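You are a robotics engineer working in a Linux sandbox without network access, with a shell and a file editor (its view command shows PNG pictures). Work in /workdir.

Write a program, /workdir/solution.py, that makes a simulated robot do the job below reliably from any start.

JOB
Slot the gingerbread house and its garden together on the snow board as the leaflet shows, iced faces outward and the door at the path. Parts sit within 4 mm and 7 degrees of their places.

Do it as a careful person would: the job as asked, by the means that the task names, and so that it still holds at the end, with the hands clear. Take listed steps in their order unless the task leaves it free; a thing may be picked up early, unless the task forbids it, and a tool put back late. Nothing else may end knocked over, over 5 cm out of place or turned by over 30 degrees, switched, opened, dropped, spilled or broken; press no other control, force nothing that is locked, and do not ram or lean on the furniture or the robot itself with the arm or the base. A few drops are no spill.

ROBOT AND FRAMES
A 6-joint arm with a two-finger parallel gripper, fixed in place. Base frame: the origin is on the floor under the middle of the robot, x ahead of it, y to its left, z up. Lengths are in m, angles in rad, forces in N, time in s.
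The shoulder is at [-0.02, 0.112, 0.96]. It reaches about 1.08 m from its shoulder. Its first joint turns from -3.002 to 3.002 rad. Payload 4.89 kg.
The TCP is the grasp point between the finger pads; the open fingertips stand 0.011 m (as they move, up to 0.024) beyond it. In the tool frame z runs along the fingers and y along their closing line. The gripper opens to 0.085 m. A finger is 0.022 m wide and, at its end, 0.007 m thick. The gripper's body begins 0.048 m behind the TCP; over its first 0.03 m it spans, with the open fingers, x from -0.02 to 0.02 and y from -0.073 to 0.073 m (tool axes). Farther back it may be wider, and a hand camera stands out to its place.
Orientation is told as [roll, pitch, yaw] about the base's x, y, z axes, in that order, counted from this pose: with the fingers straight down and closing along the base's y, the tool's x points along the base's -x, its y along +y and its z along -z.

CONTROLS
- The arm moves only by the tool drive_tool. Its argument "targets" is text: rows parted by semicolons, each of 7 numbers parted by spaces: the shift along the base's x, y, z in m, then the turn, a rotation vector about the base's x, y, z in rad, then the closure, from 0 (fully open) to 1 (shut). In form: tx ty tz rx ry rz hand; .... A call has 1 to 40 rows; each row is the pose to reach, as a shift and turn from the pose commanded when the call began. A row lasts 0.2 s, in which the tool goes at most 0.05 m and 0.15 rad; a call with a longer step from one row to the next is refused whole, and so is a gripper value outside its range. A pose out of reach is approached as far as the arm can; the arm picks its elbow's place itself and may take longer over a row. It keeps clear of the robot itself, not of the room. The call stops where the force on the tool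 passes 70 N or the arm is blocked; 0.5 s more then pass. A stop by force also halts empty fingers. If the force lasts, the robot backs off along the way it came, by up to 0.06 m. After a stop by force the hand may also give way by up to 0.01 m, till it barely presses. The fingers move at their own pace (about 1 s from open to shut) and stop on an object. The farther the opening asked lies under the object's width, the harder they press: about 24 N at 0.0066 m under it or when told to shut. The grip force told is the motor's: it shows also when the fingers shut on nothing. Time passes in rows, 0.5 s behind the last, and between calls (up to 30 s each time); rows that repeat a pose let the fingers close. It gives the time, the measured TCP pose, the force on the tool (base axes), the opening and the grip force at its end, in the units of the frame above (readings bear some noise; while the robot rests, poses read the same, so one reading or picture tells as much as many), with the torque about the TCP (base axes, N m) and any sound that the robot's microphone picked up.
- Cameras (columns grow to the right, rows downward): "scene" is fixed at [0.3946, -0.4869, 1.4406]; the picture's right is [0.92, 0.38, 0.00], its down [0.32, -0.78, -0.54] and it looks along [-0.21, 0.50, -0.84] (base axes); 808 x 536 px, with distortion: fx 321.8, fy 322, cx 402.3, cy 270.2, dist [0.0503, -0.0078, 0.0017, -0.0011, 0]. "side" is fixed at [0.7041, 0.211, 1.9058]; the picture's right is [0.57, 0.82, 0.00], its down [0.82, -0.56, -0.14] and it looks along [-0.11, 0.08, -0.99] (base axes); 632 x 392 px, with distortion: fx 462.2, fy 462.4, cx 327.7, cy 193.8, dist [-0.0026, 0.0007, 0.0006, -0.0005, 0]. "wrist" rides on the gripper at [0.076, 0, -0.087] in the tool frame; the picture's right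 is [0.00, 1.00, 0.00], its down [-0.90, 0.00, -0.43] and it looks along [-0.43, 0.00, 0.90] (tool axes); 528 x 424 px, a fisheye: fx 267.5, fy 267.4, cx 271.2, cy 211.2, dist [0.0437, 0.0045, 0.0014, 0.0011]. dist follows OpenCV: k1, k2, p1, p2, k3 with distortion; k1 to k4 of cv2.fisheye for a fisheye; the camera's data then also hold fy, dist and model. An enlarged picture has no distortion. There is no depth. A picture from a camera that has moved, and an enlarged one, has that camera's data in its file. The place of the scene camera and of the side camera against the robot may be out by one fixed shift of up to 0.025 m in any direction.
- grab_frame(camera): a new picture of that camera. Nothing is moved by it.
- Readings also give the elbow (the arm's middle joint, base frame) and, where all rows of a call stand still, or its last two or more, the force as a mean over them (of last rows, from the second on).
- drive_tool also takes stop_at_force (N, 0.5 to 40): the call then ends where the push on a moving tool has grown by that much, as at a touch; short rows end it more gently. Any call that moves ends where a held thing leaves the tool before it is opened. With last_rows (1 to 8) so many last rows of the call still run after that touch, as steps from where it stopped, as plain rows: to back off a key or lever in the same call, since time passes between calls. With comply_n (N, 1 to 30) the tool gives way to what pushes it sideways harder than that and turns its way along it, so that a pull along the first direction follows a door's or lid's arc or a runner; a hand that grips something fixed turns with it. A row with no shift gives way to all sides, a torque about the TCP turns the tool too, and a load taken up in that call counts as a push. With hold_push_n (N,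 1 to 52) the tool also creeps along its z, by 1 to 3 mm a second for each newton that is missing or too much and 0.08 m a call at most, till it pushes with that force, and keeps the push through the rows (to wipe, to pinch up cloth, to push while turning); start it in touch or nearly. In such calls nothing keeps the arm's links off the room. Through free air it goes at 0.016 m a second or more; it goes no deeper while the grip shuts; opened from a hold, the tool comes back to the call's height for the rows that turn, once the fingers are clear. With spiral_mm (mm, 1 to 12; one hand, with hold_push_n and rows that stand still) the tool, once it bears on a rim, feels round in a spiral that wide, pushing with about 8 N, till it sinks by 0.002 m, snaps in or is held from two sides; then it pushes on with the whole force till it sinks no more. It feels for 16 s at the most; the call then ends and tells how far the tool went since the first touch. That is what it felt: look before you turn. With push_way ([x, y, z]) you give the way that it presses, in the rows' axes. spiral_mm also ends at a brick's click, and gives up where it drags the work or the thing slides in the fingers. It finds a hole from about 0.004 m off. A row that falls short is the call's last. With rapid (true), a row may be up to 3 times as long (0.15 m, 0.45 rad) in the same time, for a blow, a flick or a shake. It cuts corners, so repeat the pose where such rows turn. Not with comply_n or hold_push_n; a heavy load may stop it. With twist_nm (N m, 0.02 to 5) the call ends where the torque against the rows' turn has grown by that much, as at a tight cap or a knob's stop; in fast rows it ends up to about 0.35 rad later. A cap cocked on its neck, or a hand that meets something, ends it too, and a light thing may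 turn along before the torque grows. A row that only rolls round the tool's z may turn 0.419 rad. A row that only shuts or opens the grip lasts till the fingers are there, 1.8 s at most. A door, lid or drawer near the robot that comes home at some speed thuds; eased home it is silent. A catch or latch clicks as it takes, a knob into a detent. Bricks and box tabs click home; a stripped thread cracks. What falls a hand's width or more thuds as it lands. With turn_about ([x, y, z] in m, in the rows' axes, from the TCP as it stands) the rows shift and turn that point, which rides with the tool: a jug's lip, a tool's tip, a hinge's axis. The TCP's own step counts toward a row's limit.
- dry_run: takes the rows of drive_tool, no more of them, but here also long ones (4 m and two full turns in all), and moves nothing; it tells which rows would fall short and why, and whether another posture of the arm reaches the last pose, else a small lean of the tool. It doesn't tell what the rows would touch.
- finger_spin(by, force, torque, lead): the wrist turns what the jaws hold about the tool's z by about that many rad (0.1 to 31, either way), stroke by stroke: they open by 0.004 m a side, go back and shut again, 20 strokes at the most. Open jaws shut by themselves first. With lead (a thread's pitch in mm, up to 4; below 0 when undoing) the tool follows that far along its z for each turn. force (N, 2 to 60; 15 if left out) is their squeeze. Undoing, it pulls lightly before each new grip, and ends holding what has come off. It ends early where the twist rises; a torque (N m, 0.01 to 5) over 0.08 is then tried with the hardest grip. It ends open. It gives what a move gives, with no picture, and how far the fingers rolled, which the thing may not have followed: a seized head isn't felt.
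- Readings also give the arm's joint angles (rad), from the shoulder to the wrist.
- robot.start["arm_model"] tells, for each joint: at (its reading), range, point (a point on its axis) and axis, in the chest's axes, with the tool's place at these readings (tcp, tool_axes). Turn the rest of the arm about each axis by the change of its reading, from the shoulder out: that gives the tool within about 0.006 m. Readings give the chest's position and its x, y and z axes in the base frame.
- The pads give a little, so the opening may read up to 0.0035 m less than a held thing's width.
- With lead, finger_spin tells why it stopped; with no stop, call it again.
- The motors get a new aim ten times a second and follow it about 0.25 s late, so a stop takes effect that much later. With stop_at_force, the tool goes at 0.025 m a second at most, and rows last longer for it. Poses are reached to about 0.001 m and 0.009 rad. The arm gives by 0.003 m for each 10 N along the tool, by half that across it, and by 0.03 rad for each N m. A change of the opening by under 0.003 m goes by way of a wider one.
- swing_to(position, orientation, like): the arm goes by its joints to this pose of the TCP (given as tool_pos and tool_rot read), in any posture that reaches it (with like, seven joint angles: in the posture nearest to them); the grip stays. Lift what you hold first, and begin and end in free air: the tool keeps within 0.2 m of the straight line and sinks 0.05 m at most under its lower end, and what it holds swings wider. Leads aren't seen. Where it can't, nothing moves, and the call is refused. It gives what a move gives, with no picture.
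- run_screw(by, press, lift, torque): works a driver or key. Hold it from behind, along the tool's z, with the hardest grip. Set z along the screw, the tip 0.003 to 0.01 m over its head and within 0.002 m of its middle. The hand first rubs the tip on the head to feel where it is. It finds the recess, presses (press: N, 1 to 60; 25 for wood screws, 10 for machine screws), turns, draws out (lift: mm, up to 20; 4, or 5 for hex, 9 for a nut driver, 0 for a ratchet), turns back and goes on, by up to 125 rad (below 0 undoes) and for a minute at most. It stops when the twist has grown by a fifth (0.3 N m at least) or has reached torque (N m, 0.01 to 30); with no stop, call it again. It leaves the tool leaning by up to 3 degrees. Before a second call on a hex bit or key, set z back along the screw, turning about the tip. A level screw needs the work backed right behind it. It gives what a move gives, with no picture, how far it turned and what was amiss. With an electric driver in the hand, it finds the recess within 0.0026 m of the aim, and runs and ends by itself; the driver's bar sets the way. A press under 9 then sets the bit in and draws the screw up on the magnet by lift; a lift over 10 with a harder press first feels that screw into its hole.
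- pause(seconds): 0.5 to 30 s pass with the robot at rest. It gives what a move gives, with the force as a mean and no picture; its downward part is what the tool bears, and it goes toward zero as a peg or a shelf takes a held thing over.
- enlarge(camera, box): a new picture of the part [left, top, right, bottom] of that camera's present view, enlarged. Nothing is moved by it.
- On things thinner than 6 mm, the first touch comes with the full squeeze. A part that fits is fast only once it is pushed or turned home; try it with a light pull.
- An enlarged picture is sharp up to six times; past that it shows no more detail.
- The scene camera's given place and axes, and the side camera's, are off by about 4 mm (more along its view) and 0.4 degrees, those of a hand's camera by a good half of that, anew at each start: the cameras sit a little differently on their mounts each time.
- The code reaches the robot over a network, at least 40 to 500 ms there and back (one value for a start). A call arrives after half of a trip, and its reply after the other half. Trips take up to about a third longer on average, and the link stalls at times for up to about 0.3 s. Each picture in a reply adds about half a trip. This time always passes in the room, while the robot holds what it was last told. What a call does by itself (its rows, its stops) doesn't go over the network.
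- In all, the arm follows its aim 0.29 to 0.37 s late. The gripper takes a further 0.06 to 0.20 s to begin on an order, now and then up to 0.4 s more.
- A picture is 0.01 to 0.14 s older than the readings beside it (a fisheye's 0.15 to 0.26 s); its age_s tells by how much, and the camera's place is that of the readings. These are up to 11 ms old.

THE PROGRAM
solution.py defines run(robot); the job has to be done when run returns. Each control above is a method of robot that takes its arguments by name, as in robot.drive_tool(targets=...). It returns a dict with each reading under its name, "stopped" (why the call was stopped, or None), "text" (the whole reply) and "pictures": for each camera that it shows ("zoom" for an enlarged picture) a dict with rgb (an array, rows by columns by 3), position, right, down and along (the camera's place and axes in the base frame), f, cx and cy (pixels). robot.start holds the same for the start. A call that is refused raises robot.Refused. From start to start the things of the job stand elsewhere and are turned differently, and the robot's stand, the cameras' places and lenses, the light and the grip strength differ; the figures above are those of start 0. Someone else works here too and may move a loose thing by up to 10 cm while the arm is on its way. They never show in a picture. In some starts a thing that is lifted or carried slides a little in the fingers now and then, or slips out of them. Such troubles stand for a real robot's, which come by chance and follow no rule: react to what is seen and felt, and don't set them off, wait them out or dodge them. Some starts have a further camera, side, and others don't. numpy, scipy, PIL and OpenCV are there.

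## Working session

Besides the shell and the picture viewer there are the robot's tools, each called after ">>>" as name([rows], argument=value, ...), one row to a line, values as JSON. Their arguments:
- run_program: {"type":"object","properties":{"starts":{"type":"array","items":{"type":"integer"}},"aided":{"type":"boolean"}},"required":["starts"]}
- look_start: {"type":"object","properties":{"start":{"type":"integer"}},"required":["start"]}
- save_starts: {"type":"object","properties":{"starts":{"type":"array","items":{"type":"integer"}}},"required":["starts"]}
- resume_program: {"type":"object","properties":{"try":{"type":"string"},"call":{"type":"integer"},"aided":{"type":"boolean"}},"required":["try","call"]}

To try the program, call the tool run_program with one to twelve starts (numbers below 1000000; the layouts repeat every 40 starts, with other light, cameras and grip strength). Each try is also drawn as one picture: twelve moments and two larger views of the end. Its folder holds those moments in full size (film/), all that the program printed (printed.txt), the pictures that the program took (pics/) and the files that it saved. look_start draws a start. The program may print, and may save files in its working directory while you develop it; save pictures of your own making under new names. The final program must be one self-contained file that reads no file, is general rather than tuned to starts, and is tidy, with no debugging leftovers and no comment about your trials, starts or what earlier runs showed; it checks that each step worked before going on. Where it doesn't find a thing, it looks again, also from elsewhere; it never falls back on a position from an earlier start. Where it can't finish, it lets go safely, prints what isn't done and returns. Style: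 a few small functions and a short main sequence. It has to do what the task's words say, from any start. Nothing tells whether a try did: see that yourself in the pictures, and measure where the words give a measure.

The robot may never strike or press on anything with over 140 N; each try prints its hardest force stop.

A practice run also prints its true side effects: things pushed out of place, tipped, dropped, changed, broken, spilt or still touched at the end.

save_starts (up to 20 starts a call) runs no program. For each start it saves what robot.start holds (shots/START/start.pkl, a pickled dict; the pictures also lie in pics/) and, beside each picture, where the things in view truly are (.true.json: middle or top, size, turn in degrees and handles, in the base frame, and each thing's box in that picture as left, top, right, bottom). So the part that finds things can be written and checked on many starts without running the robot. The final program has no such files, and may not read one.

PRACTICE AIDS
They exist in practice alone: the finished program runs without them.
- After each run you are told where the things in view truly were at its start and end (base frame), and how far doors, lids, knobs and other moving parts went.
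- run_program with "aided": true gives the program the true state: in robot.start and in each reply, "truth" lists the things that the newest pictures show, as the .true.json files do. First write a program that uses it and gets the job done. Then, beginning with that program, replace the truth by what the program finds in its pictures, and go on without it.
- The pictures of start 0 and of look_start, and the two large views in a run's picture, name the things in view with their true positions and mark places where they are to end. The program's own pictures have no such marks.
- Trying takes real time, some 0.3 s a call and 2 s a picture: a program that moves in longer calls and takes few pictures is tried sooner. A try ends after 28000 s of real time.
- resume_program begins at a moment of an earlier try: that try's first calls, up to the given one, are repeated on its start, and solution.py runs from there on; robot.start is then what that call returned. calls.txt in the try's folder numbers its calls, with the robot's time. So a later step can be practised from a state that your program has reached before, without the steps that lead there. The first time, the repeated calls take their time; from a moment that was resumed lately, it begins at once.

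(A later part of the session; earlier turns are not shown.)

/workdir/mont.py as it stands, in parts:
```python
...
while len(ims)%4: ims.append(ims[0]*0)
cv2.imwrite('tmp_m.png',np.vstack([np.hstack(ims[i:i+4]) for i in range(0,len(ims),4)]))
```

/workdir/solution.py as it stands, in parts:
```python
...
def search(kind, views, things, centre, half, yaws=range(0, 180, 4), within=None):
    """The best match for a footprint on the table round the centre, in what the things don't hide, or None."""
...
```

>>> run_program(starts=[148,149,150,151,152,153,154,155,156,157,158,159])

```text
start 148: the program ran to its end; ended at 945 s after 521 calls; force stops 0; side effects: none; picture: runs/045_start148/film.png
truly, at the start (base frame, m): gingerbread side wall middle [0.663, 0.54, 0.782], turned -90.0 degrees; gingerbread door gable middle [0.713, 0.54, 0.801], turned -90.0 degrees; gingerbread roof panel middle [0.711, 0.784, 0.752], turned -152.0 degrees; gingerbread fence middle [0.563, 0.54, 0.767], turned -90.0 degrees; forked fir half middle [0.613, 0.54, 0.783], turned -90.0 degrees; red lollipop middle [0.656, 0.679, 0.746], turned 59.0 degrees; gingerbread side wall middle [0.689, 0.067, 0.782], turned -88.0 degrees; gingerbread window gable middle [0.739, 0.069, 0.801], turned -88.0 degrees; gingerbread roof panel middle [0.804, -0.13, 0.752], turned 33.0 degrees; gingerbread fence middle [0.589, 0.064, 0.767], turned -88.0 degrees; pointed fir half middle [0.639, 0.066, 0.785], turned -88.0 degrees; red lollipop middle [0.535, 0.388, 0.746], turned 161.0 degrees; peppermint stick middle [0.645, -0.092, 0.754], turned 23.0 degrees
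truly, at the end (base frame, m): gingerbread side wall middle [0.724, 0.364, 0.782], turned 180.0 degrees; gingerbread door gable middle [0.677, 0.323, 0.812], turned -90.0 degrees; gingerbread roof panel middle [0.724, 0.367, 0.841], turned 90.0 degrees; gingerbread fence middle [0.608, 0.397, 0.767], turned -90.0 degrees; forked fir half middle [0.68, 0.203, 0.783], turned -90.0 degrees; red lollipop middle [0.607, 0.347, 0.772], turned 24.0 degrees; gingerbread side wall middle [0.723, 0.28, 0.782], turned 0.0 degrees; gingerbread window gable middle [0.77, 0.323, 0.812], turned 90.0 degrees; gingerbread roof panel middle [0.724, 0.279, 0.841], turned -90.0 degrees; gingerbread fence middle [0.608, 0.247, 0.767], turned -90.0 degrees; pointed fir half middle [0.679, 0.204, 0.796], turned 1.0 degrees; red lollipop middle [0.607, 0.295, 0.772], turned 165.0 degrees; peppermint stick middle [0.724, 0.323, 0.874], turned -90.0 degrees; grooved snow board middle [0.69, 0.3, 0.748], turned -90.0 degrees; biscuit rack middle [0.664, 0.067, 0.748], turned -88.0 degrees; biscuit rack middle [0.637, 0.54, 0.748], turned -90.0 degrees

start 149: the program ran to its end; ended at 1000 s after 505 calls; force stops 0; side effects: none; picture: runs/045_start149/film.png
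truly, at the start (base frame, m): gingerbread side wall middle [0.858, 0.437, 0.782], turned -74.0 degrees; gingerbread door gable middle [0.906, 0.45, 0.801], turned -74.0 degrees; gingerbread roof panel middle [0.897, 0.633, 0.752], turned 154.0 degrees; gingerbread fence middle [0.762, 0.409, 0.767], turned -74.0 degrees; forked fir half middle [0.81, 0.423, 0.783], turned -74.0 degrees; red lollipop middle [0.618, 0.089, 0.746], turned -84.0 degrees; gingerbread side wall middle [0.854, -0.12, 0.782], turned -98.0 degrees; gingerbread window gable middle [0.903, -0.127, 0.801], turned -98.0 degrees; gingerbread roof panel middle [0.902, -0.303, 0.752], turned 0.0 degrees; gingerbread fence middle [0.755, -0.106, 0.767], turned -98.0 degrees; pointed fir half middle [0.804, -0.113, 0.785], turned -98.0 degrees; red lollipop middle [0.632, -0.138, 0.746], turned 53.0 degrees; peppermint stick middle [0.642, -0.241, 0.754], turned -14.0 degrees; biscuit rack middle [0.834, 0.43, 0.748], turned -74.0 degrees
truly, at the end (base frame, m): gingerbread side wall middle [0.824, 0.214, 0.782], turned -180.0 degrees; gingerbread door gable middle [0.777, 0.172, 0.812], turned -90.0 degrees; gingerbread roof panel middle [0.824, 0.216, 0.841], turned 90.0 degrees; gingerbread fence middle [0.708, 0.247, 0.767], turned -90.0 degrees; forked fir half middle [0.779, 0.053, 0.784], turned -90.0 degrees; red lollipop middle [0.708, 0.198, 0.772], turned 167.0 degrees; gingerbread side wall middle [0.824, 0.13, 0.782], turned 0.0 degrees; gingerbread window gable middle [0.871, 0.172, 0.812], turned 90.0 degrees; gingerbread roof panel middle [0.824, 0.128, 0.841], turned -90.0 degrees; gingerbread fence middle [0.708, 0.097, 0.767], turned -90.0 degrees; pointed fir half middle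 [0.779, 0.054, 0.796], turned 180.0 degrees; red lollipop middle [0.708, 0.148, 0.772], turned 61.0 degrees; peppermint stick middle [0.824, 0.172, 0.874], turned 90.0 degrees; grooved snow board middle [0.79, 0.15, 0.748], turned -90.0 degrees; biscuit rack middle [0.829, -0.117, 0.748], turned -98.0 degrees; wooden rest middle [0.643, -0.241, 0.747], turned -15.0 degrees

start 150: the program ran to its end; ended at 1050 s after 513 calls; force stops 0; side effects: none; picture: runs/045_start150/film.png
truly, at the start (base frame, m): gingerbread side wall middle [0.779, 0.419, 0.782], turned -99.0 degrees; gingerbread door gable middle [0.828, 0.412, 0.801], turned -99.0 degrees; gingerbread roof panel middle [0.648, 0.635, 0.752], turned -45.0 degrees; gingerbread fence middle [0.68, 0.434, 0.767], turned -99.0 degrees; forked fir half middle [0.729, 0.427, 0.783], turned -99.0 degrees; red lollipop middle [0.594, 0.119, 0.746], turned 174.0 degrees; gingerbread side wall middle [0.699, -0.081, 0.782], turned -89.0 degrees; gingerbread window gable middle [0.749, -0.079, 0.801], turned -89.0 degrees; gingerbread roof panel middle [0.825, -0.291, 0.752], turned -95.0 degrees; gingerbread fence middle [0.599, -0.083, 0.767], turned -89.0 degrees; pointed fir half middle [0.649, -0.082, 0.785], turned -89.0 degrees; red lollipop middle [0.832, -0.108, 0.746], turned -99.0 degrees; peppermint stick middle [0.631, -0.285, 0.754], turned -30.0 degrees; wooden rest middle [0.631, -0.285, 0.747], turned -30.0 degrees; biscuit rack middle [0.674, -0.081, 0.748], turned -89.0 degrees
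truly, at the end (base frame, m): gingerbread side wall middle [0.773, 0.214, 0.782], turned -180.0 degrees; gingerbread door gable middle [0.726, 0.172, 0.812], turned -90.0 degrees; gingerbread roof panel middle [0.774, 0.216, 0.841], turned 90.0 degrees; gingerbread fence middle [0.658, 0.247, 0.767], turned -90.0 degrees; forked fir half middle [0.73, 0.053, 0.783], turned -90.0 degrees; red lollipop middle [0.657, 0.199, 0.772], turned 165.0 degrees; gingerbread side wall middle [0.773, 0.13, 0.782], turned 0.0 degrees; gingerbread window gable middle [0.821, 0.172, 0.812], turned 90.0 degrees; gingerbread roof panel middle [0.774, 0.128, 0.841], turned -90.0 degrees; gingerbread fence middle [0.658, 0.097, 0.767], turned -90.0 degrees; pointed fir half middle [0.73, 0.053, 0.796], turned 0.0 degrees; red lollipop middle [0.657, 0.147, 0.772], turned 180.0 degrees; peppermint stick middle [0.774, 0.172, 0.874], turned -90.0 degrees; grooved snow board middle [0.74, 0.15, 0.748], turned -90.0 degrees; biscuit rack middle [0.675, -0.081, 0.748], turned -89.0 degrees; leaflet middle [1.033, 0.032, 0.873], turned -102.0 degrees

start 151: the program ran to its end; ended at 975 s after 546 calls; force stops 0; side effects: none; picture: runs/045_start151/film.png
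truly, at the start (base frame, m): gingerbread side wall middle [0.745, 0.442, 0.782], turned -90.0 degrees; gingerbread door gable middle [0.795, 0.442, 0.801], turned -90.0 degrees; gingerbread roof panel middle [0.858, 0.653, 0.752], turned 7.0 degrees; gingerbread fence middle [0.645, 0.441, 0.767], turned -90.0 degrees; forked fir half middle [0.695, 0.442, 0.783], turned -90.0 degrees; red lollipop middle [0.7, 0.567, 0.746], turned 108.0 degrees; gingerbread side wall middle [0.8, -0.043, 0.782], turned -90.0 degrees; gingerbread window gable middle [0.85, -0.043, 0.801], turned -90.0 degrees; gingerbread roof panel middle [0.911, -0.205, 0.752], turned -94.0 degrees; gingerbread fence middle [0.7, -0.043, 0.767], turned -90.0 degrees; pointed fir half middle [0.75, -0.043, 0.785], turned -90.0 degrees; red lollipop middle [0.946, 0.046, 0.746], turned 101.0 degrees; peppermint stick middle [0.625, -0.197, 0.754], turned 18.0 degrees
truly, at the end (base frame, m): gingerbread side wall middle [0.823, 0.263, 0.782], turned -180.0 degrees; gingerbread door gable middle [0.776, 0.221, 0.812], turned -90.0 degrees; gingerbread roof panel middle [0.822, 0.265, 0.841], turned 90.0 degrees; gingerbread fence middle [0.708, 0.298, 0.767], turned -90.0 degrees; forked fir half middle [0.78, 0.103, 0.783], turned -90.0 degrees; red lollipop middle [0.708, 0.246, 0.772], turned -165.0 degrees; gingerbread side wall middle [0.823, 0.18, 0.782], turned 0.0 degrees; gingerbread window gable middle [0.87, 0.221, 0.812], turned 90.0 degrees; gingerbread roof panel middle [0.824, 0.177, 0.841], turned -90.0 degrees; gingerbread fence middle [0.708, 0.146, 0.767], turned -90.0 degrees; pointed fir half middle [0.779, 0.104, 0.796], turned -180.0 degrees; red lollipop middle [0.708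, 0.196, 0.772], turned -140.0 degrees; peppermint stick middle [0.822, 0.221, 0.874], turned 90.0 degrees; grooved snow board middle [0.79, 0.2, 0.748], turned -90.0 degrees; biscuit rack middle [0.775, -0.043, 0.748], turned -90.0 degrees; biscuit rack middle [0.72, 0.442, 0.748], turned -90.0 degrees

start 152: the program ran to its end; ended at 925 s after 510 calls; force stops 0; side effects: none; picture: runs/045_start152/film.png
truly, at the start (base frame, m): gingerbread side wall middle [0.74, 0.526, 0.782], turned -94.0 degrees; gingerbread door gable middle [0.789, 0.522, 0.801], turned -94.0 degrees; gingerbread roof panel middle [0.615, 0.739, 0.752], turned 73.0 degrees; gingerbread fence middle [0.64, 0.533, 0.767], turned -94.0 degrees; forked fir half middle [0.69, 0.53, 0.783], turned -94.0 degrees; red lollipop middle [0.559, 0.574, 0.746], turned 124.0 degrees; gingerbread side wall middle [0.646, 0.012, 0.782], turned -87.0 degrees; gingerbread window gable middle [0.696, 0.015, 0.801], turned -87.0 degrees; gingerbread roof panel middle [0.793, -0.228, 0.752], turned 18.0 degrees; gingerbread fence middle [0.546, 0.006, 0.767], turned -87.0 degrees; pointed fir half middle [0.596, 0.009, 0.785], turned -87.0 degrees; red lollipop middle [0.821, 0.042, 0.746], turned 176.0 degrees; peppermint stick middle [0.561, -0.183, 0.754], turned -13.0 degrees
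truly, at the end (base frame, m): gingerbread side wall middle [0.723, 0.314, 0.782], turned 180.0 degrees; gingerbread door gable middle [0.676, 0.272, 0.812], turned -90.0 degrees; gingerbread roof panel middle [0.724, 0.316, 0.841], turned 90.0 degrees; gingerbread fence middle [0.608, 0.347, 0.767], turned -90.0 degrees; forked fir half middle [0.68, 0.153, 0.783], turned -90.0 degrees; red lollipop middle [0.608, 0.298, 0.772], turned 114.0 degrees; gingerbread side wall middle [0.724, 0.23, 0.782], turned 0.0 degrees; gingerbread window gable middle [0.77, 0.272, 0.812], turned 90.0 degrees; gingerbread roof panel middle [0.723, 0.228, 0.841], turned -90.0 degrees; gingerbread fence middle [0.608, 0.198, 0.767], turned -90.0 degrees; pointed fir half middle [0.68, 0.153, 0.796], turned 0.0 degrees; red lollipop middle [0.609, 0.245, 0.773], turned 150.0 degrees; peppermint stick middle [0.723, 0.272, 0.874], turned 90.0 degrees; grooved snow board middle [0.69, 0.25, 0.748], turned -90.0 degrees; biscuit rack middle [0.621, 0.011, 0.748], turned -87.0 degrees; biscuit rack middle [0.715, 0.528, 0.748], turned -94.0 degrees

start 153: the program ran to its end; ended at 1094 s after 506 calls; force stops 0; side effects: none; picture: runs/045_start153/film.png
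truly, at the start (base frame, m): gingerbread side wall middle [0.693, 0.434, 0.782], turned -76.0 degrees; gingerbread door gable middle [0.741, 0.446, 0.801], turned -76.0 degrees; gingerbread roof panel middle [0.869, 0.515, 0.752], turned -15.0 degrees; gingerbread fence middle [0.596, 0.41, 0.767], turned -76.0 degrees; forked fir half middle [0.644, 0.422, 0.783], turned -76.0 degrees; red lollipop middle [0.571, 0.251, 0.746], turned -67.0 degrees; gingerbread side wall middle [0.807, -0.121, 0.782], turned -99.0 degrees; gingerbread window gable middle [0.856, -0.129, 0.801], turned -99.0 degrees; gingerbread roof panel middle [0.81, -0.324, 0.752], turned 101.0 degrees; gingerbread fence middle [0.708, -0.104, 0.767], turned -99.0 degrees; pointed fir half middle [0.758, -0.113, 0.785], turned -99.0 degrees; red lollipop middle [0.893, 0.204, 0.746], turned -71.0 degrees; peppermint stick middle [0.636, -0.222, 0.754], turned 6.0 degrees; wooden rest middle [0.636, -0.222, 0.747], turned 6.0 degrees; biscuit rack middle [0.782, -0.117, 0.748], turned -99.0 degrees
truly, at the end (base frame, m): gingerbread side wall middle [0.774, 0.214, 0.782], turned -180.0 degrees; gingerbread door gable middle [0.727, 0.173, 0.812], turned -90.0 degrees; gingerbread roof panel middle [0.774, 0.217, 0.841], turned 90.0 degrees; gingerbread fence middle [0.658, 0.247, 0.767], turned -90.0 degrees; forked fir half middle [0.73, 0.054, 0.783], turned -90.0 degrees; red lollipop middle [0.658, 0.198, 0.772], turned 59.0 degrees; gingerbread side wall middle [0.774, 0.13, 0.782], turned 0.0 degrees; gingerbread window gable middle [0.822, 0.173, 0.812], turned 90.0 degrees; gingerbread roof panel middle [0.774, 0.129, 0.841], turned -90.0 degrees; gingerbread fence middle [0.658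, 0.098, 0.767], turned -90.0 degrees; pointed fir half middle [0.73, 0.054, 0.796], turned -180.0 degrees; red lollipop middle [0.658, 0.146, 0.772], turned 85.0 degrees; peppermint stick middle [0.774, 0.173, 0.874], turned 90.0 degrees; grooved snow board middle [0.74, 0.15, 0.748], turned -90.0 degrees; biscuit rack middle [0.782, -0.117, 0.748], turned -99.0 degrees; wooden rest middle [0.637, -0.222, 0.747], turned 6.0 degrees

start 154: the program ran to its end; ended at 1221 s after 572 calls; force stops 0; side effects: none; picture: runs/045_start154/film.png
truly, at the start (base frame, m): gingerbread side wall middle [0.814, 0.431, 0.782], turned -90.0 degrees; gingerbread door gable middle [0.864, 0.431, 0.801], turned -90.0 degrees; gingerbread roof panel middle [0.855, 0.613, 0.752], turned -1.0 degrees; gingerbread fence middle [0.714, 0.431, 0.767], turned -90.0 degrees; forked fir half middle [0.764, 0.431, 0.783], turned -90.0 degrees; red lollipop middle [0.718, 0.515, 0.755], turned -71.0 degrees; gingerbread side wall middle [0.823, -0.045, 0.782], turned -93.0 degrees; gingerbread window gable middle [0.873, -0.048, 0.801], turned -93.0 degrees; gingerbread roof panel middle [0.817, -0.238, 0.752], turned -163.0 degrees; gingerbread fence middle [0.723, -0.039, 0.767], turned -93.0 degrees; pointed fir half middle [0.773, -0.042, 0.785], turned -93.0 degrees; red lollipop middle [0.637, -0.027, 0.746], turned 10.0 degrees; peppermint stick middle [0.673, -0.237, 0.754], turned 29.0 degrees; wooden rest middle [0.673, -0.237, 0.747], turned 28.0 degrees; biscuit rack middle [0.798, -0.044, 0.748], turned -93.0 degrees
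truly, at the end (base frame, m): gingerbread side wall middle [0.824, 0.264, 0.782], turned 180.0 degrees; gingerbread door gable middle [0.777, 0.221, 0.812], turned -90.0 degrees; gingerbread roof panel middle [0.823, 0.265, 0.841], turned 90.0 degrees; gingerbread fence middle [0.708, 0.297, 0.767], turned -90.0 degrees; forked fir half middle [0.78, 0.104, 0.783], turned -90.0 degrees; red lollipop middle [0.708, 0.247, 0.773], turned -142.0 degrees; gingerbread side wall middle [0.824, 0.18, 0.782], turned 0.0 degrees; gingerbread window gable middle [0.871, 0.221, 0.812], turned 90.0 degrees; gingerbread roof panel middle [0.825, 0.177, 0.841], turned -90.0 degrees; gingerbread fence middle [0.708, 0.147, 0.767], turned -90.0 degrees; pointed fir half middle [0.78, 0.104, 0.796], turned -180.0 degrees; red lollipop middle [0.709, 0.195, 0.772], turned 61.0 degrees; peppermint stick middle [0.824, 0.221, 0.874], turned -90.0 degrees; grooved snow board middle [0.79, 0.2, 0.748], turned -90.0 degrees; biscuit rack middle [0.798, -0.044, 0.748], turned -93.0 degrees; biscuit rack middle [0.79, 0.431, 0.748], turned -90.0 degrees

start 155: the program ran to its end; ended at 1147 s after 523 calls; force stops 0; side effects: none; picture: runs/045_start155/film.png
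truly, at the start (base frame, m): gingerbread side wall middle [0.747, 0.503, 0.782], turned -84.0 degrees; gingerbread door gable middle [0.797, 0.508, 0.801], turned -84.0 degrees; gingerbread roof panel middle [0.828, 0.705, 0.752], turned 18.0 degrees; gingerbread fence middle [0.648, 0.491, 0.767], turned -84.0 degrees; forked fir half middle [0.698, 0.497, 0.783], turned -84.0 degrees; red lollipop middle [0.57, 0.413, 0.746], turned 153.0 degrees; gingerbread side wall middle [0.8, -0.006, 0.782], turned -87.0 degrees; gingerbread window gable middle [0.85, -0.004, 0.801], turned -87.0 degrees; gingerbread roof panel middle [0.759, -0.196, 0.752], turned 171.0 degrees; gingerbread fence middle [0.7, -0.01, 0.767], turned -87.0 degrees; pointed fir half middle [0.75, -0.008, 0.785], turned -87.0 degrees; red lollipop middle [0.576, 0.136, 0.746], turned -161.0 degrees; peppermint stick middle [0.588, -0.018, 0.754], turned -5.0 degrees; wooden rest middle [0.588, -0.018, 0.747], turned -6.0 degrees
truly, at the end (base frame, m): gingerbread side wall middle [0.774, 0.314, 0.782], turned -180.0 degrees; gingerbread door gable middle [0.727, 0.271, 0.812], turned -90.0 degrees; gingerbread roof panel middle [0.774, 0.315, 0.841], turned 90.0 degrees; gingerbread fence middle [0.658, 0.347, 0.767], turned -90.0 degrees; forked fir half middle [0.73, 0.152, 0.783], turned -90.0 degrees; red lollipop middle [0.658, 0.298, 0.772], turned 150.0 degrees; gingerbread side wall middle [0.774, 0.23, 0.782], turned 0.0 degrees; gingerbread window gable middle [0.822, 0.271, 0.812], turned 90.0 degrees; gingerbread roof panel middle [0.775, 0.227, 0.841], turned -90.0 degrees; gingerbread fence middle [0.658, 0.197, 0.767], turned -90.0 degrees; pointed fir half middle [0.73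, 0.152, 0.796], turned 0.0 degrees; red lollipop middle [0.658, 0.247, 0.773], turned 180.0 degrees; peppermint stick middle [0.774, 0.271, 0.874], turned -90.0 degrees; grooved snow board middle [0.74, 0.25, 0.748], turned -90.0 degrees; wooden rest middle [0.587, -0.017, 0.747], turned -6.0 degrees; biscuit rack middle [0.775, -0.007, 0.748], turned -87.0 degrees

start 156: the program ran to its end; ended at 978 s after 455 calls; force stops 0; side effects: none; picture: runs/045_start156/film.png
truly, at the start (base frame, m): gingerbread side wall middle [0.604, 0.388, 0.782], turned -88.0 degrees; gingerbread door gable middle [0.654, 0.39, 0.801], turned -88.0 degrees; gingerbread roof panel middle [0.71, 0.591, 0.752], turned -125.0 degrees; gingerbread fence middle [0.504, 0.385, 0.767], turned -88.0 degrees; forked fir half middle [0.554, 0.387, 0.783], turned -88.0 degrees; red lollipop middle [0.417, 0.099, 0.746], turned 108.0 degrees; gingerbread side wall middle [0.599, -0.081, 0.782], turned -89.0 degrees; gingerbread window gable middle [0.649, -0.08, 0.801], turned -89.0 degrees; gingerbread roof panel middle [0.647, -0.292, 0.752], turned 78.0 degrees; gingerbread fence middle [0.499, -0.083, 0.767], turned -89.0 degrees; pointed fir half middle [0.549, -0.082, 0.785], turned -89.0 degrees; red lollipop middle [0.792, -0.057, 0.746], turned -159.0 degrees; peppermint stick middle [0.437, -0.255, 0.754], turned -17.0 degrees; biscuit rack middle [0.579, 0.388, 0.748], turned -88.0 degrees
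truly, at the end (base frame, m): gingerbread side wall middle [0.624, 0.214, 0.782], turned -180.0 degrees; gingerbread door gable middle [0.577, 0.172, 0.812], turned -90.0 degrees; gingerbread roof panel middle [0.625, 0.216, 0.841], turned 90.0 degrees; gingerbread fence middle [0.508, 0.247, 0.767], turned -90.0 degrees; forked fir half middle [0.58, 0.054, 0.783], turned -90.0 degrees; red lollipop middle [0.509, 0.197, 0.773], turned 59.0 degrees; gingerbread side wall middle [0.624, 0.13, 0.782], turned 0.0 degrees; gingerbread window gable middle [0.672, 0.172, 0.812], turned 90.0 degrees; gingerbread roof panel middle [0.624, 0.129, 0.841], turned -90.0 degrees; gingerbread fence middle [0.508, 0.096, 0.767], turned -90.0 degrees; pointed fir half middle [0.58, 0.053, 0.796], turned 0.0 degrees; red lollipop middle [0.507, 0.147, 0.772], turned -179.0 degrees; peppermint stick middle [0.624, 0.172, 0.874], turned 90.0 degrees; grooved snow board middle [0.59, 0.15, 0.748], turned -90.0 degrees; biscuit rack middle [0.574, -0.082, 0.748], turned -89.0 degrees; biscuit rack middle [0.579, 0.388, 0.748], turned -88.0 degrees

start 157: the program ran to its end; ended at 1150 s after 572 calls; force stops 0; side effects: none; picture: runs/045_start157/film.png
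truly, at the start (base frame, m): gingerbread side wall middle [0.741, 0.498, 0.782], turned -106.0 degrees; gingerbread door gable middle [0.789, 0.484, 0.801], turned -106.0 degrees; gingerbread roof panel middle [0.943, 0.563, 0.752], turned 148.0 degrees; gingerbread fence middle [0.645, 0.526, 0.767], turned -106.0 degrees; forked fir half middle [0.693, 0.512, 0.783], turned -106.0 degrees; red lollipop middle [0.808, 0.707, 0.746], turned 76.0 degrees; gingerbread side wall middle [0.848, 0.001, 0.782], turned -88.0 degrees; gingerbread window gable middle [0.898, 0.003, 0.801], turned -88.0 degrees; gingerbread roof panel middle [0.819, -0.215, 0.752], turned 5.0 degrees; gingerbread fence middle [0.748, -0.002, 0.767], turned -88.0 degrees; pointed fir half middle [0.798, 0.0, 0.785], turned -88.0 degrees; red lollipop middle [0.63, 0.3, 0.746], turned -66.0 degrees; peppermint stick middle [0.659, -0.181, 0.754], turned 23.0 degrees
truly, at the end (base frame, m): gingerbread side wall middle [0.824, 0.314, 0.782], turned -180.0 degrees; gingerbread door gable middle [0.777, 0.272, 0.812], turned -90.0 degrees; gingerbread roof panel middle [0.823, 0.316, 0.841], turned 90.0 degrees; gingerbread fence middle [0.708, 0.347, 0.767], turned -90.0 degrees; forked fir half middle [0.78, 0.154, 0.783], turned 90.0 degrees; red lollipop middle [0.707, 0.299, 0.772], turned 39.0 degrees; gingerbread side wall middle [0.825, 0.23, 0.782], turned 0.0 degrees; gingerbread window gable middle [0.871, 0.272, 0.812], turned 91.0 degrees; gingerbread roof panel middle [0.824, 0.228, 0.841], turned -90.0 degrees; gingerbread fence middle [0.708, 0.197, 0.767], turned -90.0 degrees; pointed fir half middle [0.78, 0.153, 0.796], turned 0.0 degrees; red lollipop middle [0.708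, 0.247, 0.773], turned 178.0 degrees; peppermint stick middle [0.824, 0.272, 0.874], turned -90.0 degrees; grooved snow board middle [0.79, 0.25, 0.748], turned -90.0 degrees; biscuit rack middle [0.823, 0.001, 0.748], turned -88.0 degrees; biscuit rack middle [0.717, 0.505, 0.748], turned -106.0 degrees

start 158: the program ran to its end; ended at 979 s after 509 calls; force stops 0; side effects: none; picture: runs/045_start158/film.png
truly, at the start (base frame, m): gingerbread side wall middle [0.668, 0.599, 0.782], turned -83.0 degrees; gingerbread door gable middle [0.718, 0.606, 0.801], turned -83.0 degrees; gingerbread roof panel middle [0.59, 0.796, 0.752], turned -172.0 degrees; gingerbread fence middle [0.569, 0.587, 0.767], turned -83.0 degrees; forked fir half middle [0.618, 0.593, 0.783], turned -83.0 degrees; red lollipop middle [0.484, 0.39, 0.746], turned -82.0 degrees; gingerbread side wall middle [0.65, 0.107, 0.782], turned -90.0 degrees; gingerbread window gable middle [0.7, 0.107, 0.801], turned -90.0 degrees; gingerbread roof panel middle [0.736, -0.06, 0.752], turned 97.0 degrees; gingerbread fence middle [0.55, 0.107, 0.767], turned -90.0 degrees; pointed fir half middle [0.6, 0.107, 0.785], turned -90.0 degrees; red lollipop middle [0.829, 0.17, 0.746], turned -28.0 degrees; peppermint stick middle [0.483, -0.073, 0.754], turned 4.0 degrees; biscuit rack middle [0.643, 0.596, 0.748], turned -83.0 degrees
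truly, at the end (base frame, m): gingerbread side wall middle [0.675, 0.414, 0.782], turned -180.0 degrees; gingerbread door gable middle [0.627, 0.372, 0.812], turned -90.0 degrees; gingerbread roof panel middle [0.674, 0.416, 0.841], turned 90.0 degrees; gingerbread fence middle [0.558, 0.446, 0.767], turned -90.0 degrees; forked fir half middle [0.63, 0.253, 0.783], turned -90.0 degrees; red lollipop middle [0.558, 0.398, 0.772], turned 14.0 degrees; gingerbread side wall middle [0.674, 0.33, 0.782], turned 0.0 degrees; gingerbread window gable middle [0.722, 0.372, 0.812], turned 90.0 degrees; gingerbread roof panel middle [0.675, 0.328, 0.841], turned -90.0 degrees; gingerbread fence middle [0.558, 0.297, 0.767], turned -90.0 degrees; pointed fir half middle [0.63, 0.253, 0.796], turned 0.0 degrees; red lollipop middle [0.557, 0.345, 0.772], turned 76.0 degrees; peppermint stick middle [0.674, 0.372, 0.874], turned 90.0 degrees; grooved snow board middle [0.64, 0.35, 0.748], turned -90.0 degrees; biscuit rack middle [0.625, 0.107, 0.748], turned -90.0 degrees; biscuit rack middle [0.643, 0.596, 0.748], turned -83.0 degrees

start 159: the program ran to its end; ended at 883 s after 486 calls; force stops 0; side effects: none; picture: runs/045_start159/film.png
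truly, at the start (base frame, m): gingerbread side wall middle [0.698, 0.54, 0.782], turned -76.0 degrees; gingerbread door gable middle [0.747, 0.552, 0.801], turned -76.0 degrees; gingerbread roof panel middle [0.726, 0.74, 0.752], turned 43.0 degrees; gingerbread fence middle [0.601, 0.516, 0.767], turned -76.0 degrees; forked fir half middle [0.65, 0.528, 0.783], turned -76.0 degrees; red lollipop middle [0.508, 0.45, 0.746], turned -41.0 degrees; gingerbread side wall middle [0.692, -0.007, 0.782], turned -92.0 degrees; gingerbread window gable middle [0.742, -0.009, 0.801], turned -92.0 degrees; gingerbread roof panel middle [0.735, -0.234, 0.752], turned 119.0 degrees; gingerbread fence middle [0.592, -0.004, 0.767], turned -92.0 degrees; pointed fir half middle [0.642, -0.005, 0.785], turned -92.0 degrees; red lollipop middle [0.472, 0.125, 0.746], turned 90.0 degrees; peppermint stick middle [0.477, -0.106, 0.754], turned 6.0 degrees
truly, at the end (base frame, m): gingerbread side wall middle [0.674, 0.315, 0.782], turned -180.0 degrees; gingerbread door gable middle [0.627, 0.273, 0.812], turned -90.0 degrees; gingerbread roof panel middle [0.674, 0.317, 0.841], turned 90.0 degrees; gingerbread fence middle [0.558, 0.346, 0.767], turned -90.0 degrees; forked fir half middle [0.63, 0.153, 0.783], turned -90.0 degrees; red lollipop middle [0.557, 0.298, 0.773], turned -1.0 degrees; gingerbread side wall middle [0.674, 0.231, 0.782], turned 0.0 degrees; gingerbread window gable middle [0.721, 0.273, 0.812], turned 90.0 degrees; gingerbread roof panel middle [0.674, 0.229, 0.841], turned -90.0 degrees; gingerbread fence middle [0.558, 0.197, 0.767], turned -90.0 degrees; pointed fir half middle [0.629, 0.153, 0.796], turned 180.0 degrees; red lollipop middle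 [0.558, 0.246, 0.772], turned 91.0 degrees; peppermint stick middle [0.675, 0.273, 0.874], turned 91.0 degrees; grooved snow board middle [0.64, 0.25, 0.748], turned -90.0 degrees; biscuit rack middle [0.666, -0.006, 0.748], turned -92.0 degrees; wooden rest middle [0.477, -0.106, 0.747], turned 6.0 degrees
```

```bash
cd /workdir; cmp solution.py runs/045_start159/solution.py && echo same; wc -c runs/045_start*/printed.txt | tail -1; python - <<'E'
import cv2,glob,numpy as np
ims=[]
for d in sorted(glob.glob('runs/045_start*')):
    im=cv2.imread(d+'/film.png'); h,w=im.shape[:2]
    last=sorted(glob.glob(d+'/pics/*zoom.png'),key=lambda f:int(f.split('/')[-1].split('_')[0]))
    t=cv2.resize(im[int(h*.6):,int(w*.555):int(w*.945)],(480,385)); cv2.putText(t,d[-3:],(5,375),0,.9,(0,255,255),2); ims.append(t)
    C=[l.split() for l in open(d+'/calls.txt') if l[0].isdigit()]
    T=[float(c[1]) for c in C]; N=[c[3] for c in C]; out=[]
    # a search for a lost thing: four single pictures, each after a move, then a long computation
    for i in range(40,len(C)-1):
        if N[i]=='enlarge' and T[i+1]-T[i]>7:
            seg=''.join(n[0] for n in N[i-13:i+1])
            import re
            if re.search(r'd{1,3}ed{1,3}ed{1,3}ed{1,3}e$',seg): out.append((int(C[i][0]),round(T[i]),round(T[i+1]-T[i])))
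    print(d,out)
cv2.imwrite('tmp_m.png',np.vstack([np.hstack(ims[i:i+4]) for i in range(0,12,4)]))
E
```

```text
same
0 total
runs/045_start148 []
runs/045_start149 []
runs/045_start150 [(175, 349, 17)]
runs/045_start151 []
runs/045_start152 []
runs/045_start153 [(367, 779, 24)]
runs/045_start154 [(363, 751, 12), (393, 826, 24)]
runs/045_start155 [(189, 408, 15)]
runs/045_start156 []
runs/045_start157 [(193, 385, 24), (383, 769, 10)]
runs/045_start158 []
runs/045_start159 []
```

View /workdir/tmp_m.png

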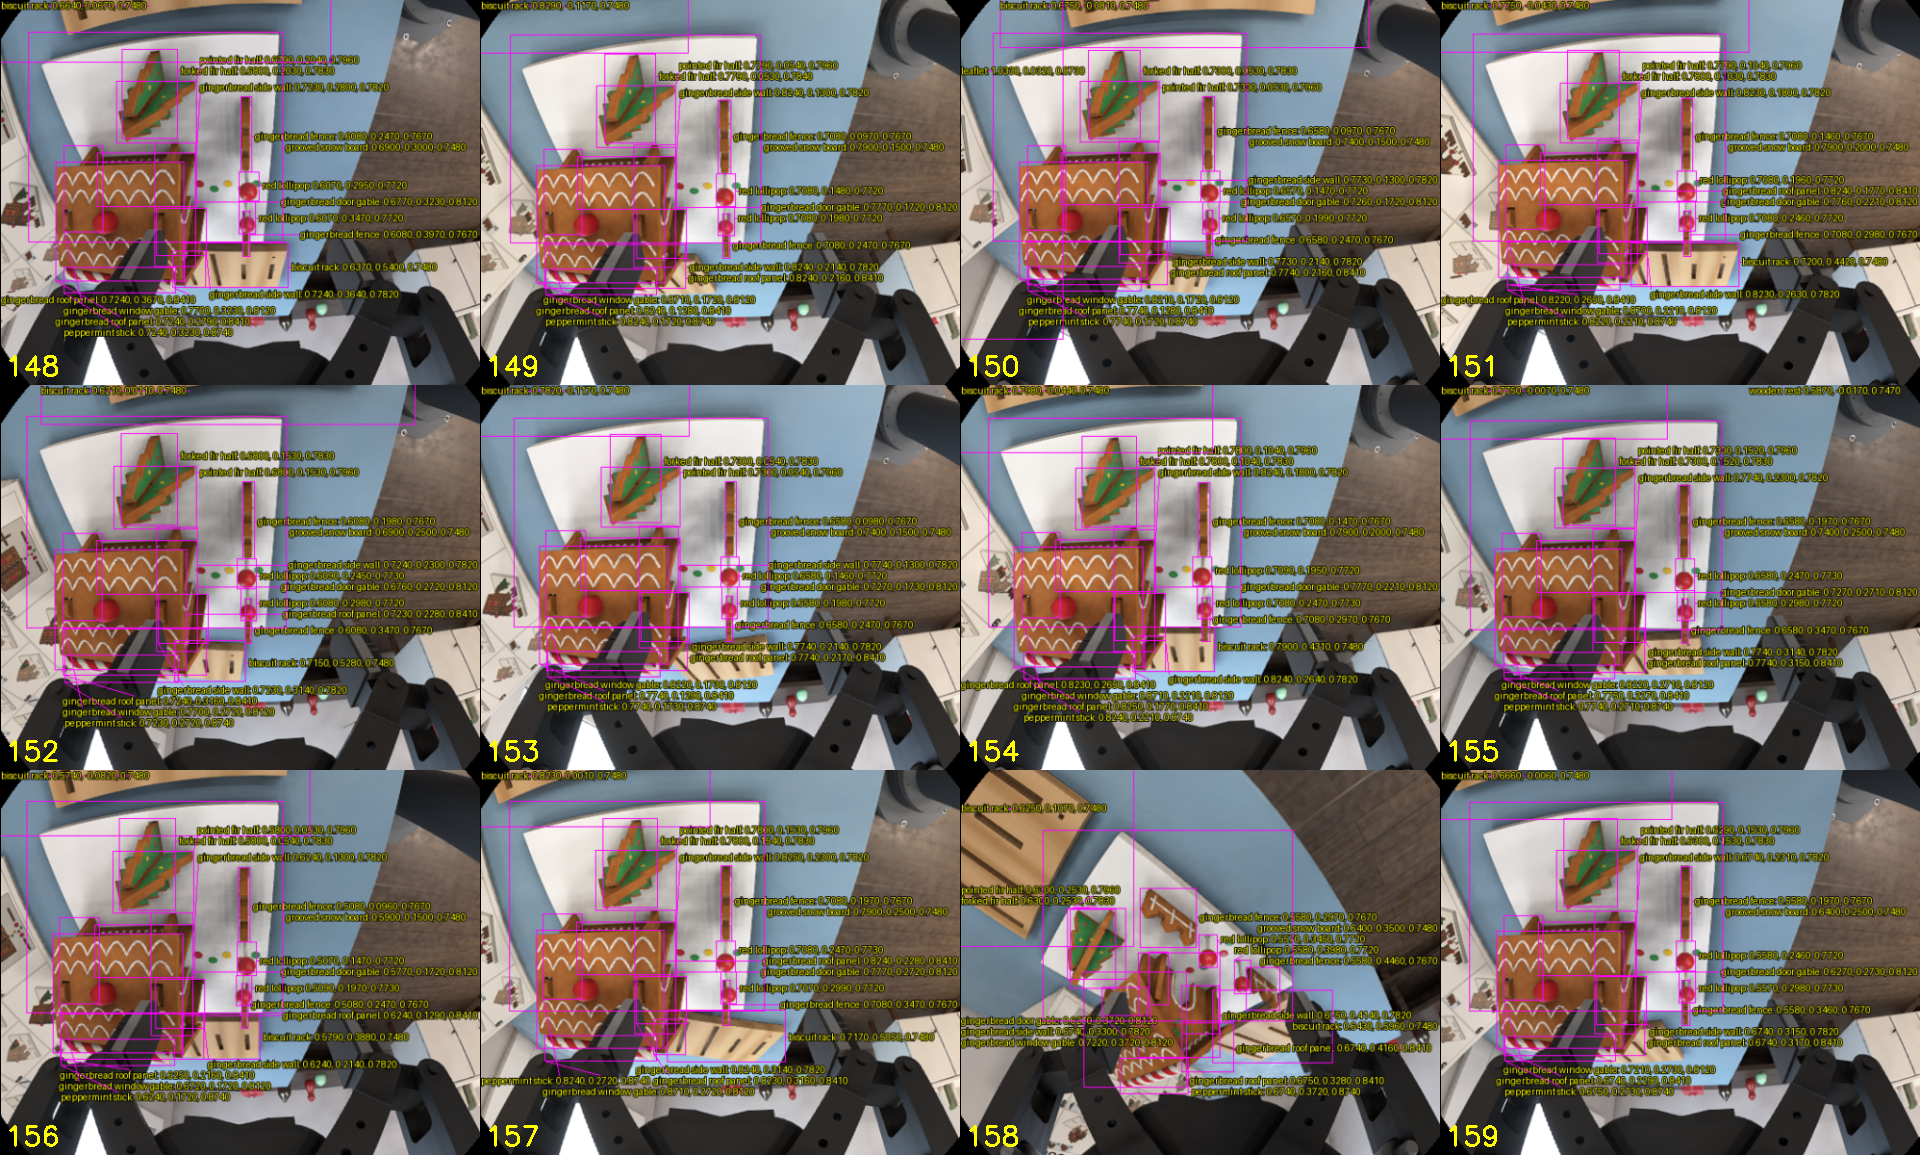

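```bash
cd /workdir; cmp solution.py final_b.py && echo same; wc -l solution.py; ls runs | tail -15; ls runs/045_start150 runs/045_start150/film; ls runs/045_start150/pics | wc -l
```

```text
same
1845 solution.py
044_start145
044_start146
044_start147
045_start148
045_start149
045_start150
045_start151
045_start152
045_start153
045_start154
045_start155
045_start156
045_start157
045_start158
045_start159
runs/045_start150:
calls.txt
film
film.png
pics
printed.txt
solution.py

runs/045_start150/film:
00_0s.png
01_38s.png
02_88s.png
03_126s.png
04_181s.png
05_251s.png
06_348s.png
07_488s.png
08_671s.png
09_786s.png
10_920s.png
11_1050s.png
304
```

```bash
cd /workdir; for p in "150 175" "153 367" "154 363" "154 393" "155 189" "157 193" "157 383"; do set -- $p; echo "== $1 around $2"; awk -v c=$2 '{n=$1+0} n>=c-9 && n<=c+2' runs/045_start$1/calls.txt | cut -c1-200; done
```

```text
== 150 around 175
166 329.8 s enlarge
167 333.8 s drive_tool
168 336.1 s drive_tool
169 336.4 s enlarge
170 340.3 s drive_tool
171 340.5 s enlarge
172 344.4 s drive_tool
173 344.6 s enlarge
174 348.5 s drive_tool
175 348.7 s enlarge
176 365.9 s drive_tool
177 366.1 s enlarge
== 153 around 367
358 759.8 s drive_tool
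359 763.3 s drive_tool
360 765.7 s drive_tool
361 766.0 s enlarge
362 769.9 s drive_tool
363 770.2 s enlarge
364 774.2 s drive_tool
365 774.5 s enlarge
366 778.8 s drive_tool
367 779.1 s enlarge
368 803.1 s drive_tool
369 803.4 s enlarge
== 154 around 363
354 733.6 s drive_tool
355 735.8 s drive_tool
356 738.4 s drive_tool
357 738.6 s enlarge
358 742.6 s drive_tool
359 742.9 s enlarge
360 746.8 s drive_tool
361 747.1 s enlarge
362 751.1 s drive_tool
363 751.4 s enlarge
364 763.5 s drive_tool
365 763.8 s enlarge
== 154 around 393
384 808.0 s drive_tool
385 810.7 s drive_tool
386 813.1 s drive_tool
387 813.4 s enlarge
388 817.3 s drive_tool
389 817.6 s enlarge
390 821.5 s drive_tool
391 821.8 s enlarge
392 825.7 s drive_tool
393 826.0 s enlarge
394 850.5 s drive_tool
395 850.7 s enlarge
== 155 around 189
180 389.1 s drive_tool
181 392.6 s drive_tool
182 395.0 s drive_tool
183 395.3 s enlarge
184 399.3 s drive_tool
185 399.7 s enlarge
186 403.7 s drive_tool
187 404.0 s enlarge
188 408.0 s drive_tool
189 408.4 s enlarge
190 423.1 s drive_tool
191 427.6 s drive_tool
== 157 around 193
184 367.1 s drive_tool
185 370.2 s drive_tool
186 372.4 s drive_tool
187 372.7 s enlarge
188 376.5 s drive_tool
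189 376.7 s enlarge
190 380.5 s drive_tool
191 380.7 s enlarge
192 384.4 s drive_tool
193 384.6 s enlarge
194 408.5 s drive_tool
195 412.8 s drive_tool
== 157 around 383
374 751.7 s drive_tool
375 754.6 s drive_tool
376 757.0 s drive_tool
377 757.2 s enlarge
378 761.0 s drive_tool
379 761.2 s enlarge
380 765.0 s drive_tool
381 765.2 s enlarge
382 768.9 s drive_tool
383 769.1 s enlarge
384 778.6 s drive_tool
385 778.8 s enlarge
```

```bash
cd /workdir; ls runs/045_start150/pics | tr '\n' ' ' | cut -c1-3000; echo; grep -n "^def " solution.py | tail -70
```

```text
000_scene.json 000_scene.png 000_side.json 000_side.png 000_wrist.json 000_wrist.png 003_wrist.json 003_wrist.png 004_wrist.json 004_wrist.png 007_zoom.json 007_zoom.png 011_zoom.json 011_zoom.png 014_zoom.json 014_zoom.png 016_zoom.json 016_zoom.png 019_wrist.json 019_wrist.png 021_wrist.json 021_wrist.png 022_zoom.json 022_zoom.png 023_zoom.json 023_zoom.png 026_wrist.json 026_wrist.png 027_zoom.json 027_zoom.png 029_wrist.json 029_wrist.png 030_zoom.json 030_zoom.png 032_zoom.json 032_zoom.png 034_wrist.json 034_wrist.png 035_zoom.json 035_zoom.png 039_zoom.json 039_zoom.png 051_zoom.json 051_zoom.png 052_zoom.json 052_zoom.png 056_zoom.json 056_zoom.png 057_zoom.json 057_zoom.png 067_zoom.json 067_zoom.png 069_zoom.json 069_zoom.png 075_zoom.json 075_zoom.png 079_zoom.json 079_zoom.png 083_zoom.json 083_zoom.png 098_zoom.json 098_zoom.png 099_zoom.json 099_zoom.png 101_zoom.json 101_zoom.png 102_zoom.json 102_zoom.png 112_zoom.json 112_zoom.png 113_zoom.json 113_zoom.png 119_zoom.json 119_zoom.png 123_zoom.json 123_zoom.png 126_zoom.json 126_zoom.png 137_zoom.json 137_zoom.png 138_zoom.json 138_zoom.png 147_zoom.json 147_zoom.png 148_zoom.json 148_zoom.png 154_zoom.json 154_zoom.png 158_zoom.json 158_zoom.png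 161_zoom.json 161_zoom.png 172_zoom.json 172_zoom.png 173_zoom.json 173_zoom.png 177_zoom.json 177_zoom.png 178_zoom.json 178_zoom.png 187_zoom.json 187_zoom.png 188_zoom.json 188_zoom.png 194_zoom.json 194_zoom.png 197_zoom.json 197_zoom.png 201_zoom.json 201_zoom.png 204_zoom.json 204_zoom.png 206_zoom.json 206_zoom.png 208_zoom.json 208_zoom.png 211_zoom.json 211_zoom.png 213_zoom.json 213_zoom.png 217_zoom.json 217_zoom.png 219_zoom.json 219_zoom.png 222_zoom.json 222_zoom.png 234_zoom.json 234_zoom.png 235_zoom.json 235_zoom.png 238_zoom.json 238_zoom.png 239_zoom.json 239_zoom.png 247_zoom.json 247_zoom.png 248_zoom.json 248_zoom.png 254_zoom.json 254_zoom.png 257_zoom.json 257_zoom.png 260_zoom.json 260_zoom.png 268_zoom.json 268_zoom.png 269_zoom.json 269_zoom.png 274_zoom.json 274_zoom.png 275_zoom.json 275_zoom.png 281_zoom.json 281_zoom.png 285_zoom.json 285_zoom.png 288_zoom.json 288_zoom.png 299_zoom.json 299_zoom.png 300_zoom.json 300_zoom.png 302_zoom.json 302_zoom.png 303_zoom.json 303_zoom.png 311_zoom.json 311_zoom.png 312_zoom.json 312_zoom.png 317_zoom.json 317_zoom.png 320_zoom.json 320_zoom.png 325_zoom.json 325_zoom.png 332_zoom.json 332_zoom.png 333_zoom.json 333_zoom.png 335_zoom.json 335_zoom.png 336_zoom.json 336_zoom.png 345_zoom.json 345_zoom.png 346_zoom.json 346_zoom.png 351_zoom.json 351_zoom.png 354_zoom.json 354_zoom.png 357_zoom.json 357_zoom.png 366_zoom.json 366_zoom.png 367_zoom.json 367_zoom.png 370_zoom.json 370_zoom.png 371_zoom.json 371_zoom.png 380_zoom.json 380_zoom.png 381_zoom.json 381_zoom.png 386_zoom.json 386_zoom.png 389_zoom.json 389_zoom.png 392_zoom.json 392_zoom.png 404_zoom.json 404_zoom.png 405_zoom.json 405_zoom.png 407_zoom.json 407_zoom.png 408_zoom.json 408_zoom.png 416_zoom.jso

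29:def pose(position=(0, 0, 0), turn=(0, 0, 0)):
36:def frame(position, x_axis, z_axis):
44:def shift(x=0.0, y=0.0, z=0.0):
48:def spin(axis, degrees):
52:def unit(vector):
56:def apply(matrix, points):
60:def spot(matrix):
64:def turn_of(matrix):
68:def heading(vector):
72:def angle_of(cosine):
76:def apart(a, b):
81:def grid(*axes):
87:def wound(ring, sense):
92:def box(x, y, width, height):
96:def circle(radius, corners=24):
100:def mirrored(half):
104:def dotted(starts, ends, spacing):
274:def plate(half_outline, holes=()):
279:def slot(x, end, depth):
330:def fingertip(opening):
336:def gripper_beads(opening):
353:def carried(matrix, beads):
493:def face_grips(kind):
501:def edge_grips(kind):
512:def round_grips(centre, width, floor, leans):
522:def grips(thing):
539:def odd_grips(thing):
668:def ramp(values, start, end):
672:def sample(image, pixels):
815:def shared_errors(edges, views):
823:def solve(misses, shared, scale, loose, start):
837:def fit(group, views, things, loose, about=None, reaches=(3, 1.5, 1, 0.7), mount_loose=(0,) * 6, start=(0,) * 6):
873:def best_change(score, ranges, rounds, count, seed=0):
886:def moved(poses, points):
891:def realign(group, views, things, about, ranges, blur):
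912:def follow(group, views, things, about, loose, searches, blur=1.2):
930:def in_sight(thing, eye, things, beads):
941:def doubt(thing, contours, about, loose):
969:def mean_seen(values, axis=None, unseen=0.0):
974:def stencil(rings, yaw, grain):
986:def mosaic(colour, views, things, centre, half, grain):
997:def table_top(views, centre):
1006:def search(kind, views, things, centre, half, yaws=range(0, 180, 4), within=None):
1022:def turn_roof(roof, views, things):
1029:def examine_lollipop(lollipop, views, things, table=None):
1052:def examine(thing, views, things, table):
1067:def stock(rack, view, things):
1074:def window_in(gable, view, things):
1079:def fork_in(fir, view, things):
1087:def evidence(view, colour, gaps, things, centre):
1100:def fallen_poses(thing, views, things, centre, half=200, grain=3):
1124:def turned_over(thing, axis):
1130:def examine_fallen(thing, views, things, table):
1141:def iced_as_believed(plate, views, things):
1420:def off_by(thing, goal):
1428:def sits(thing, goal, within):
1833:def run(robot):
```

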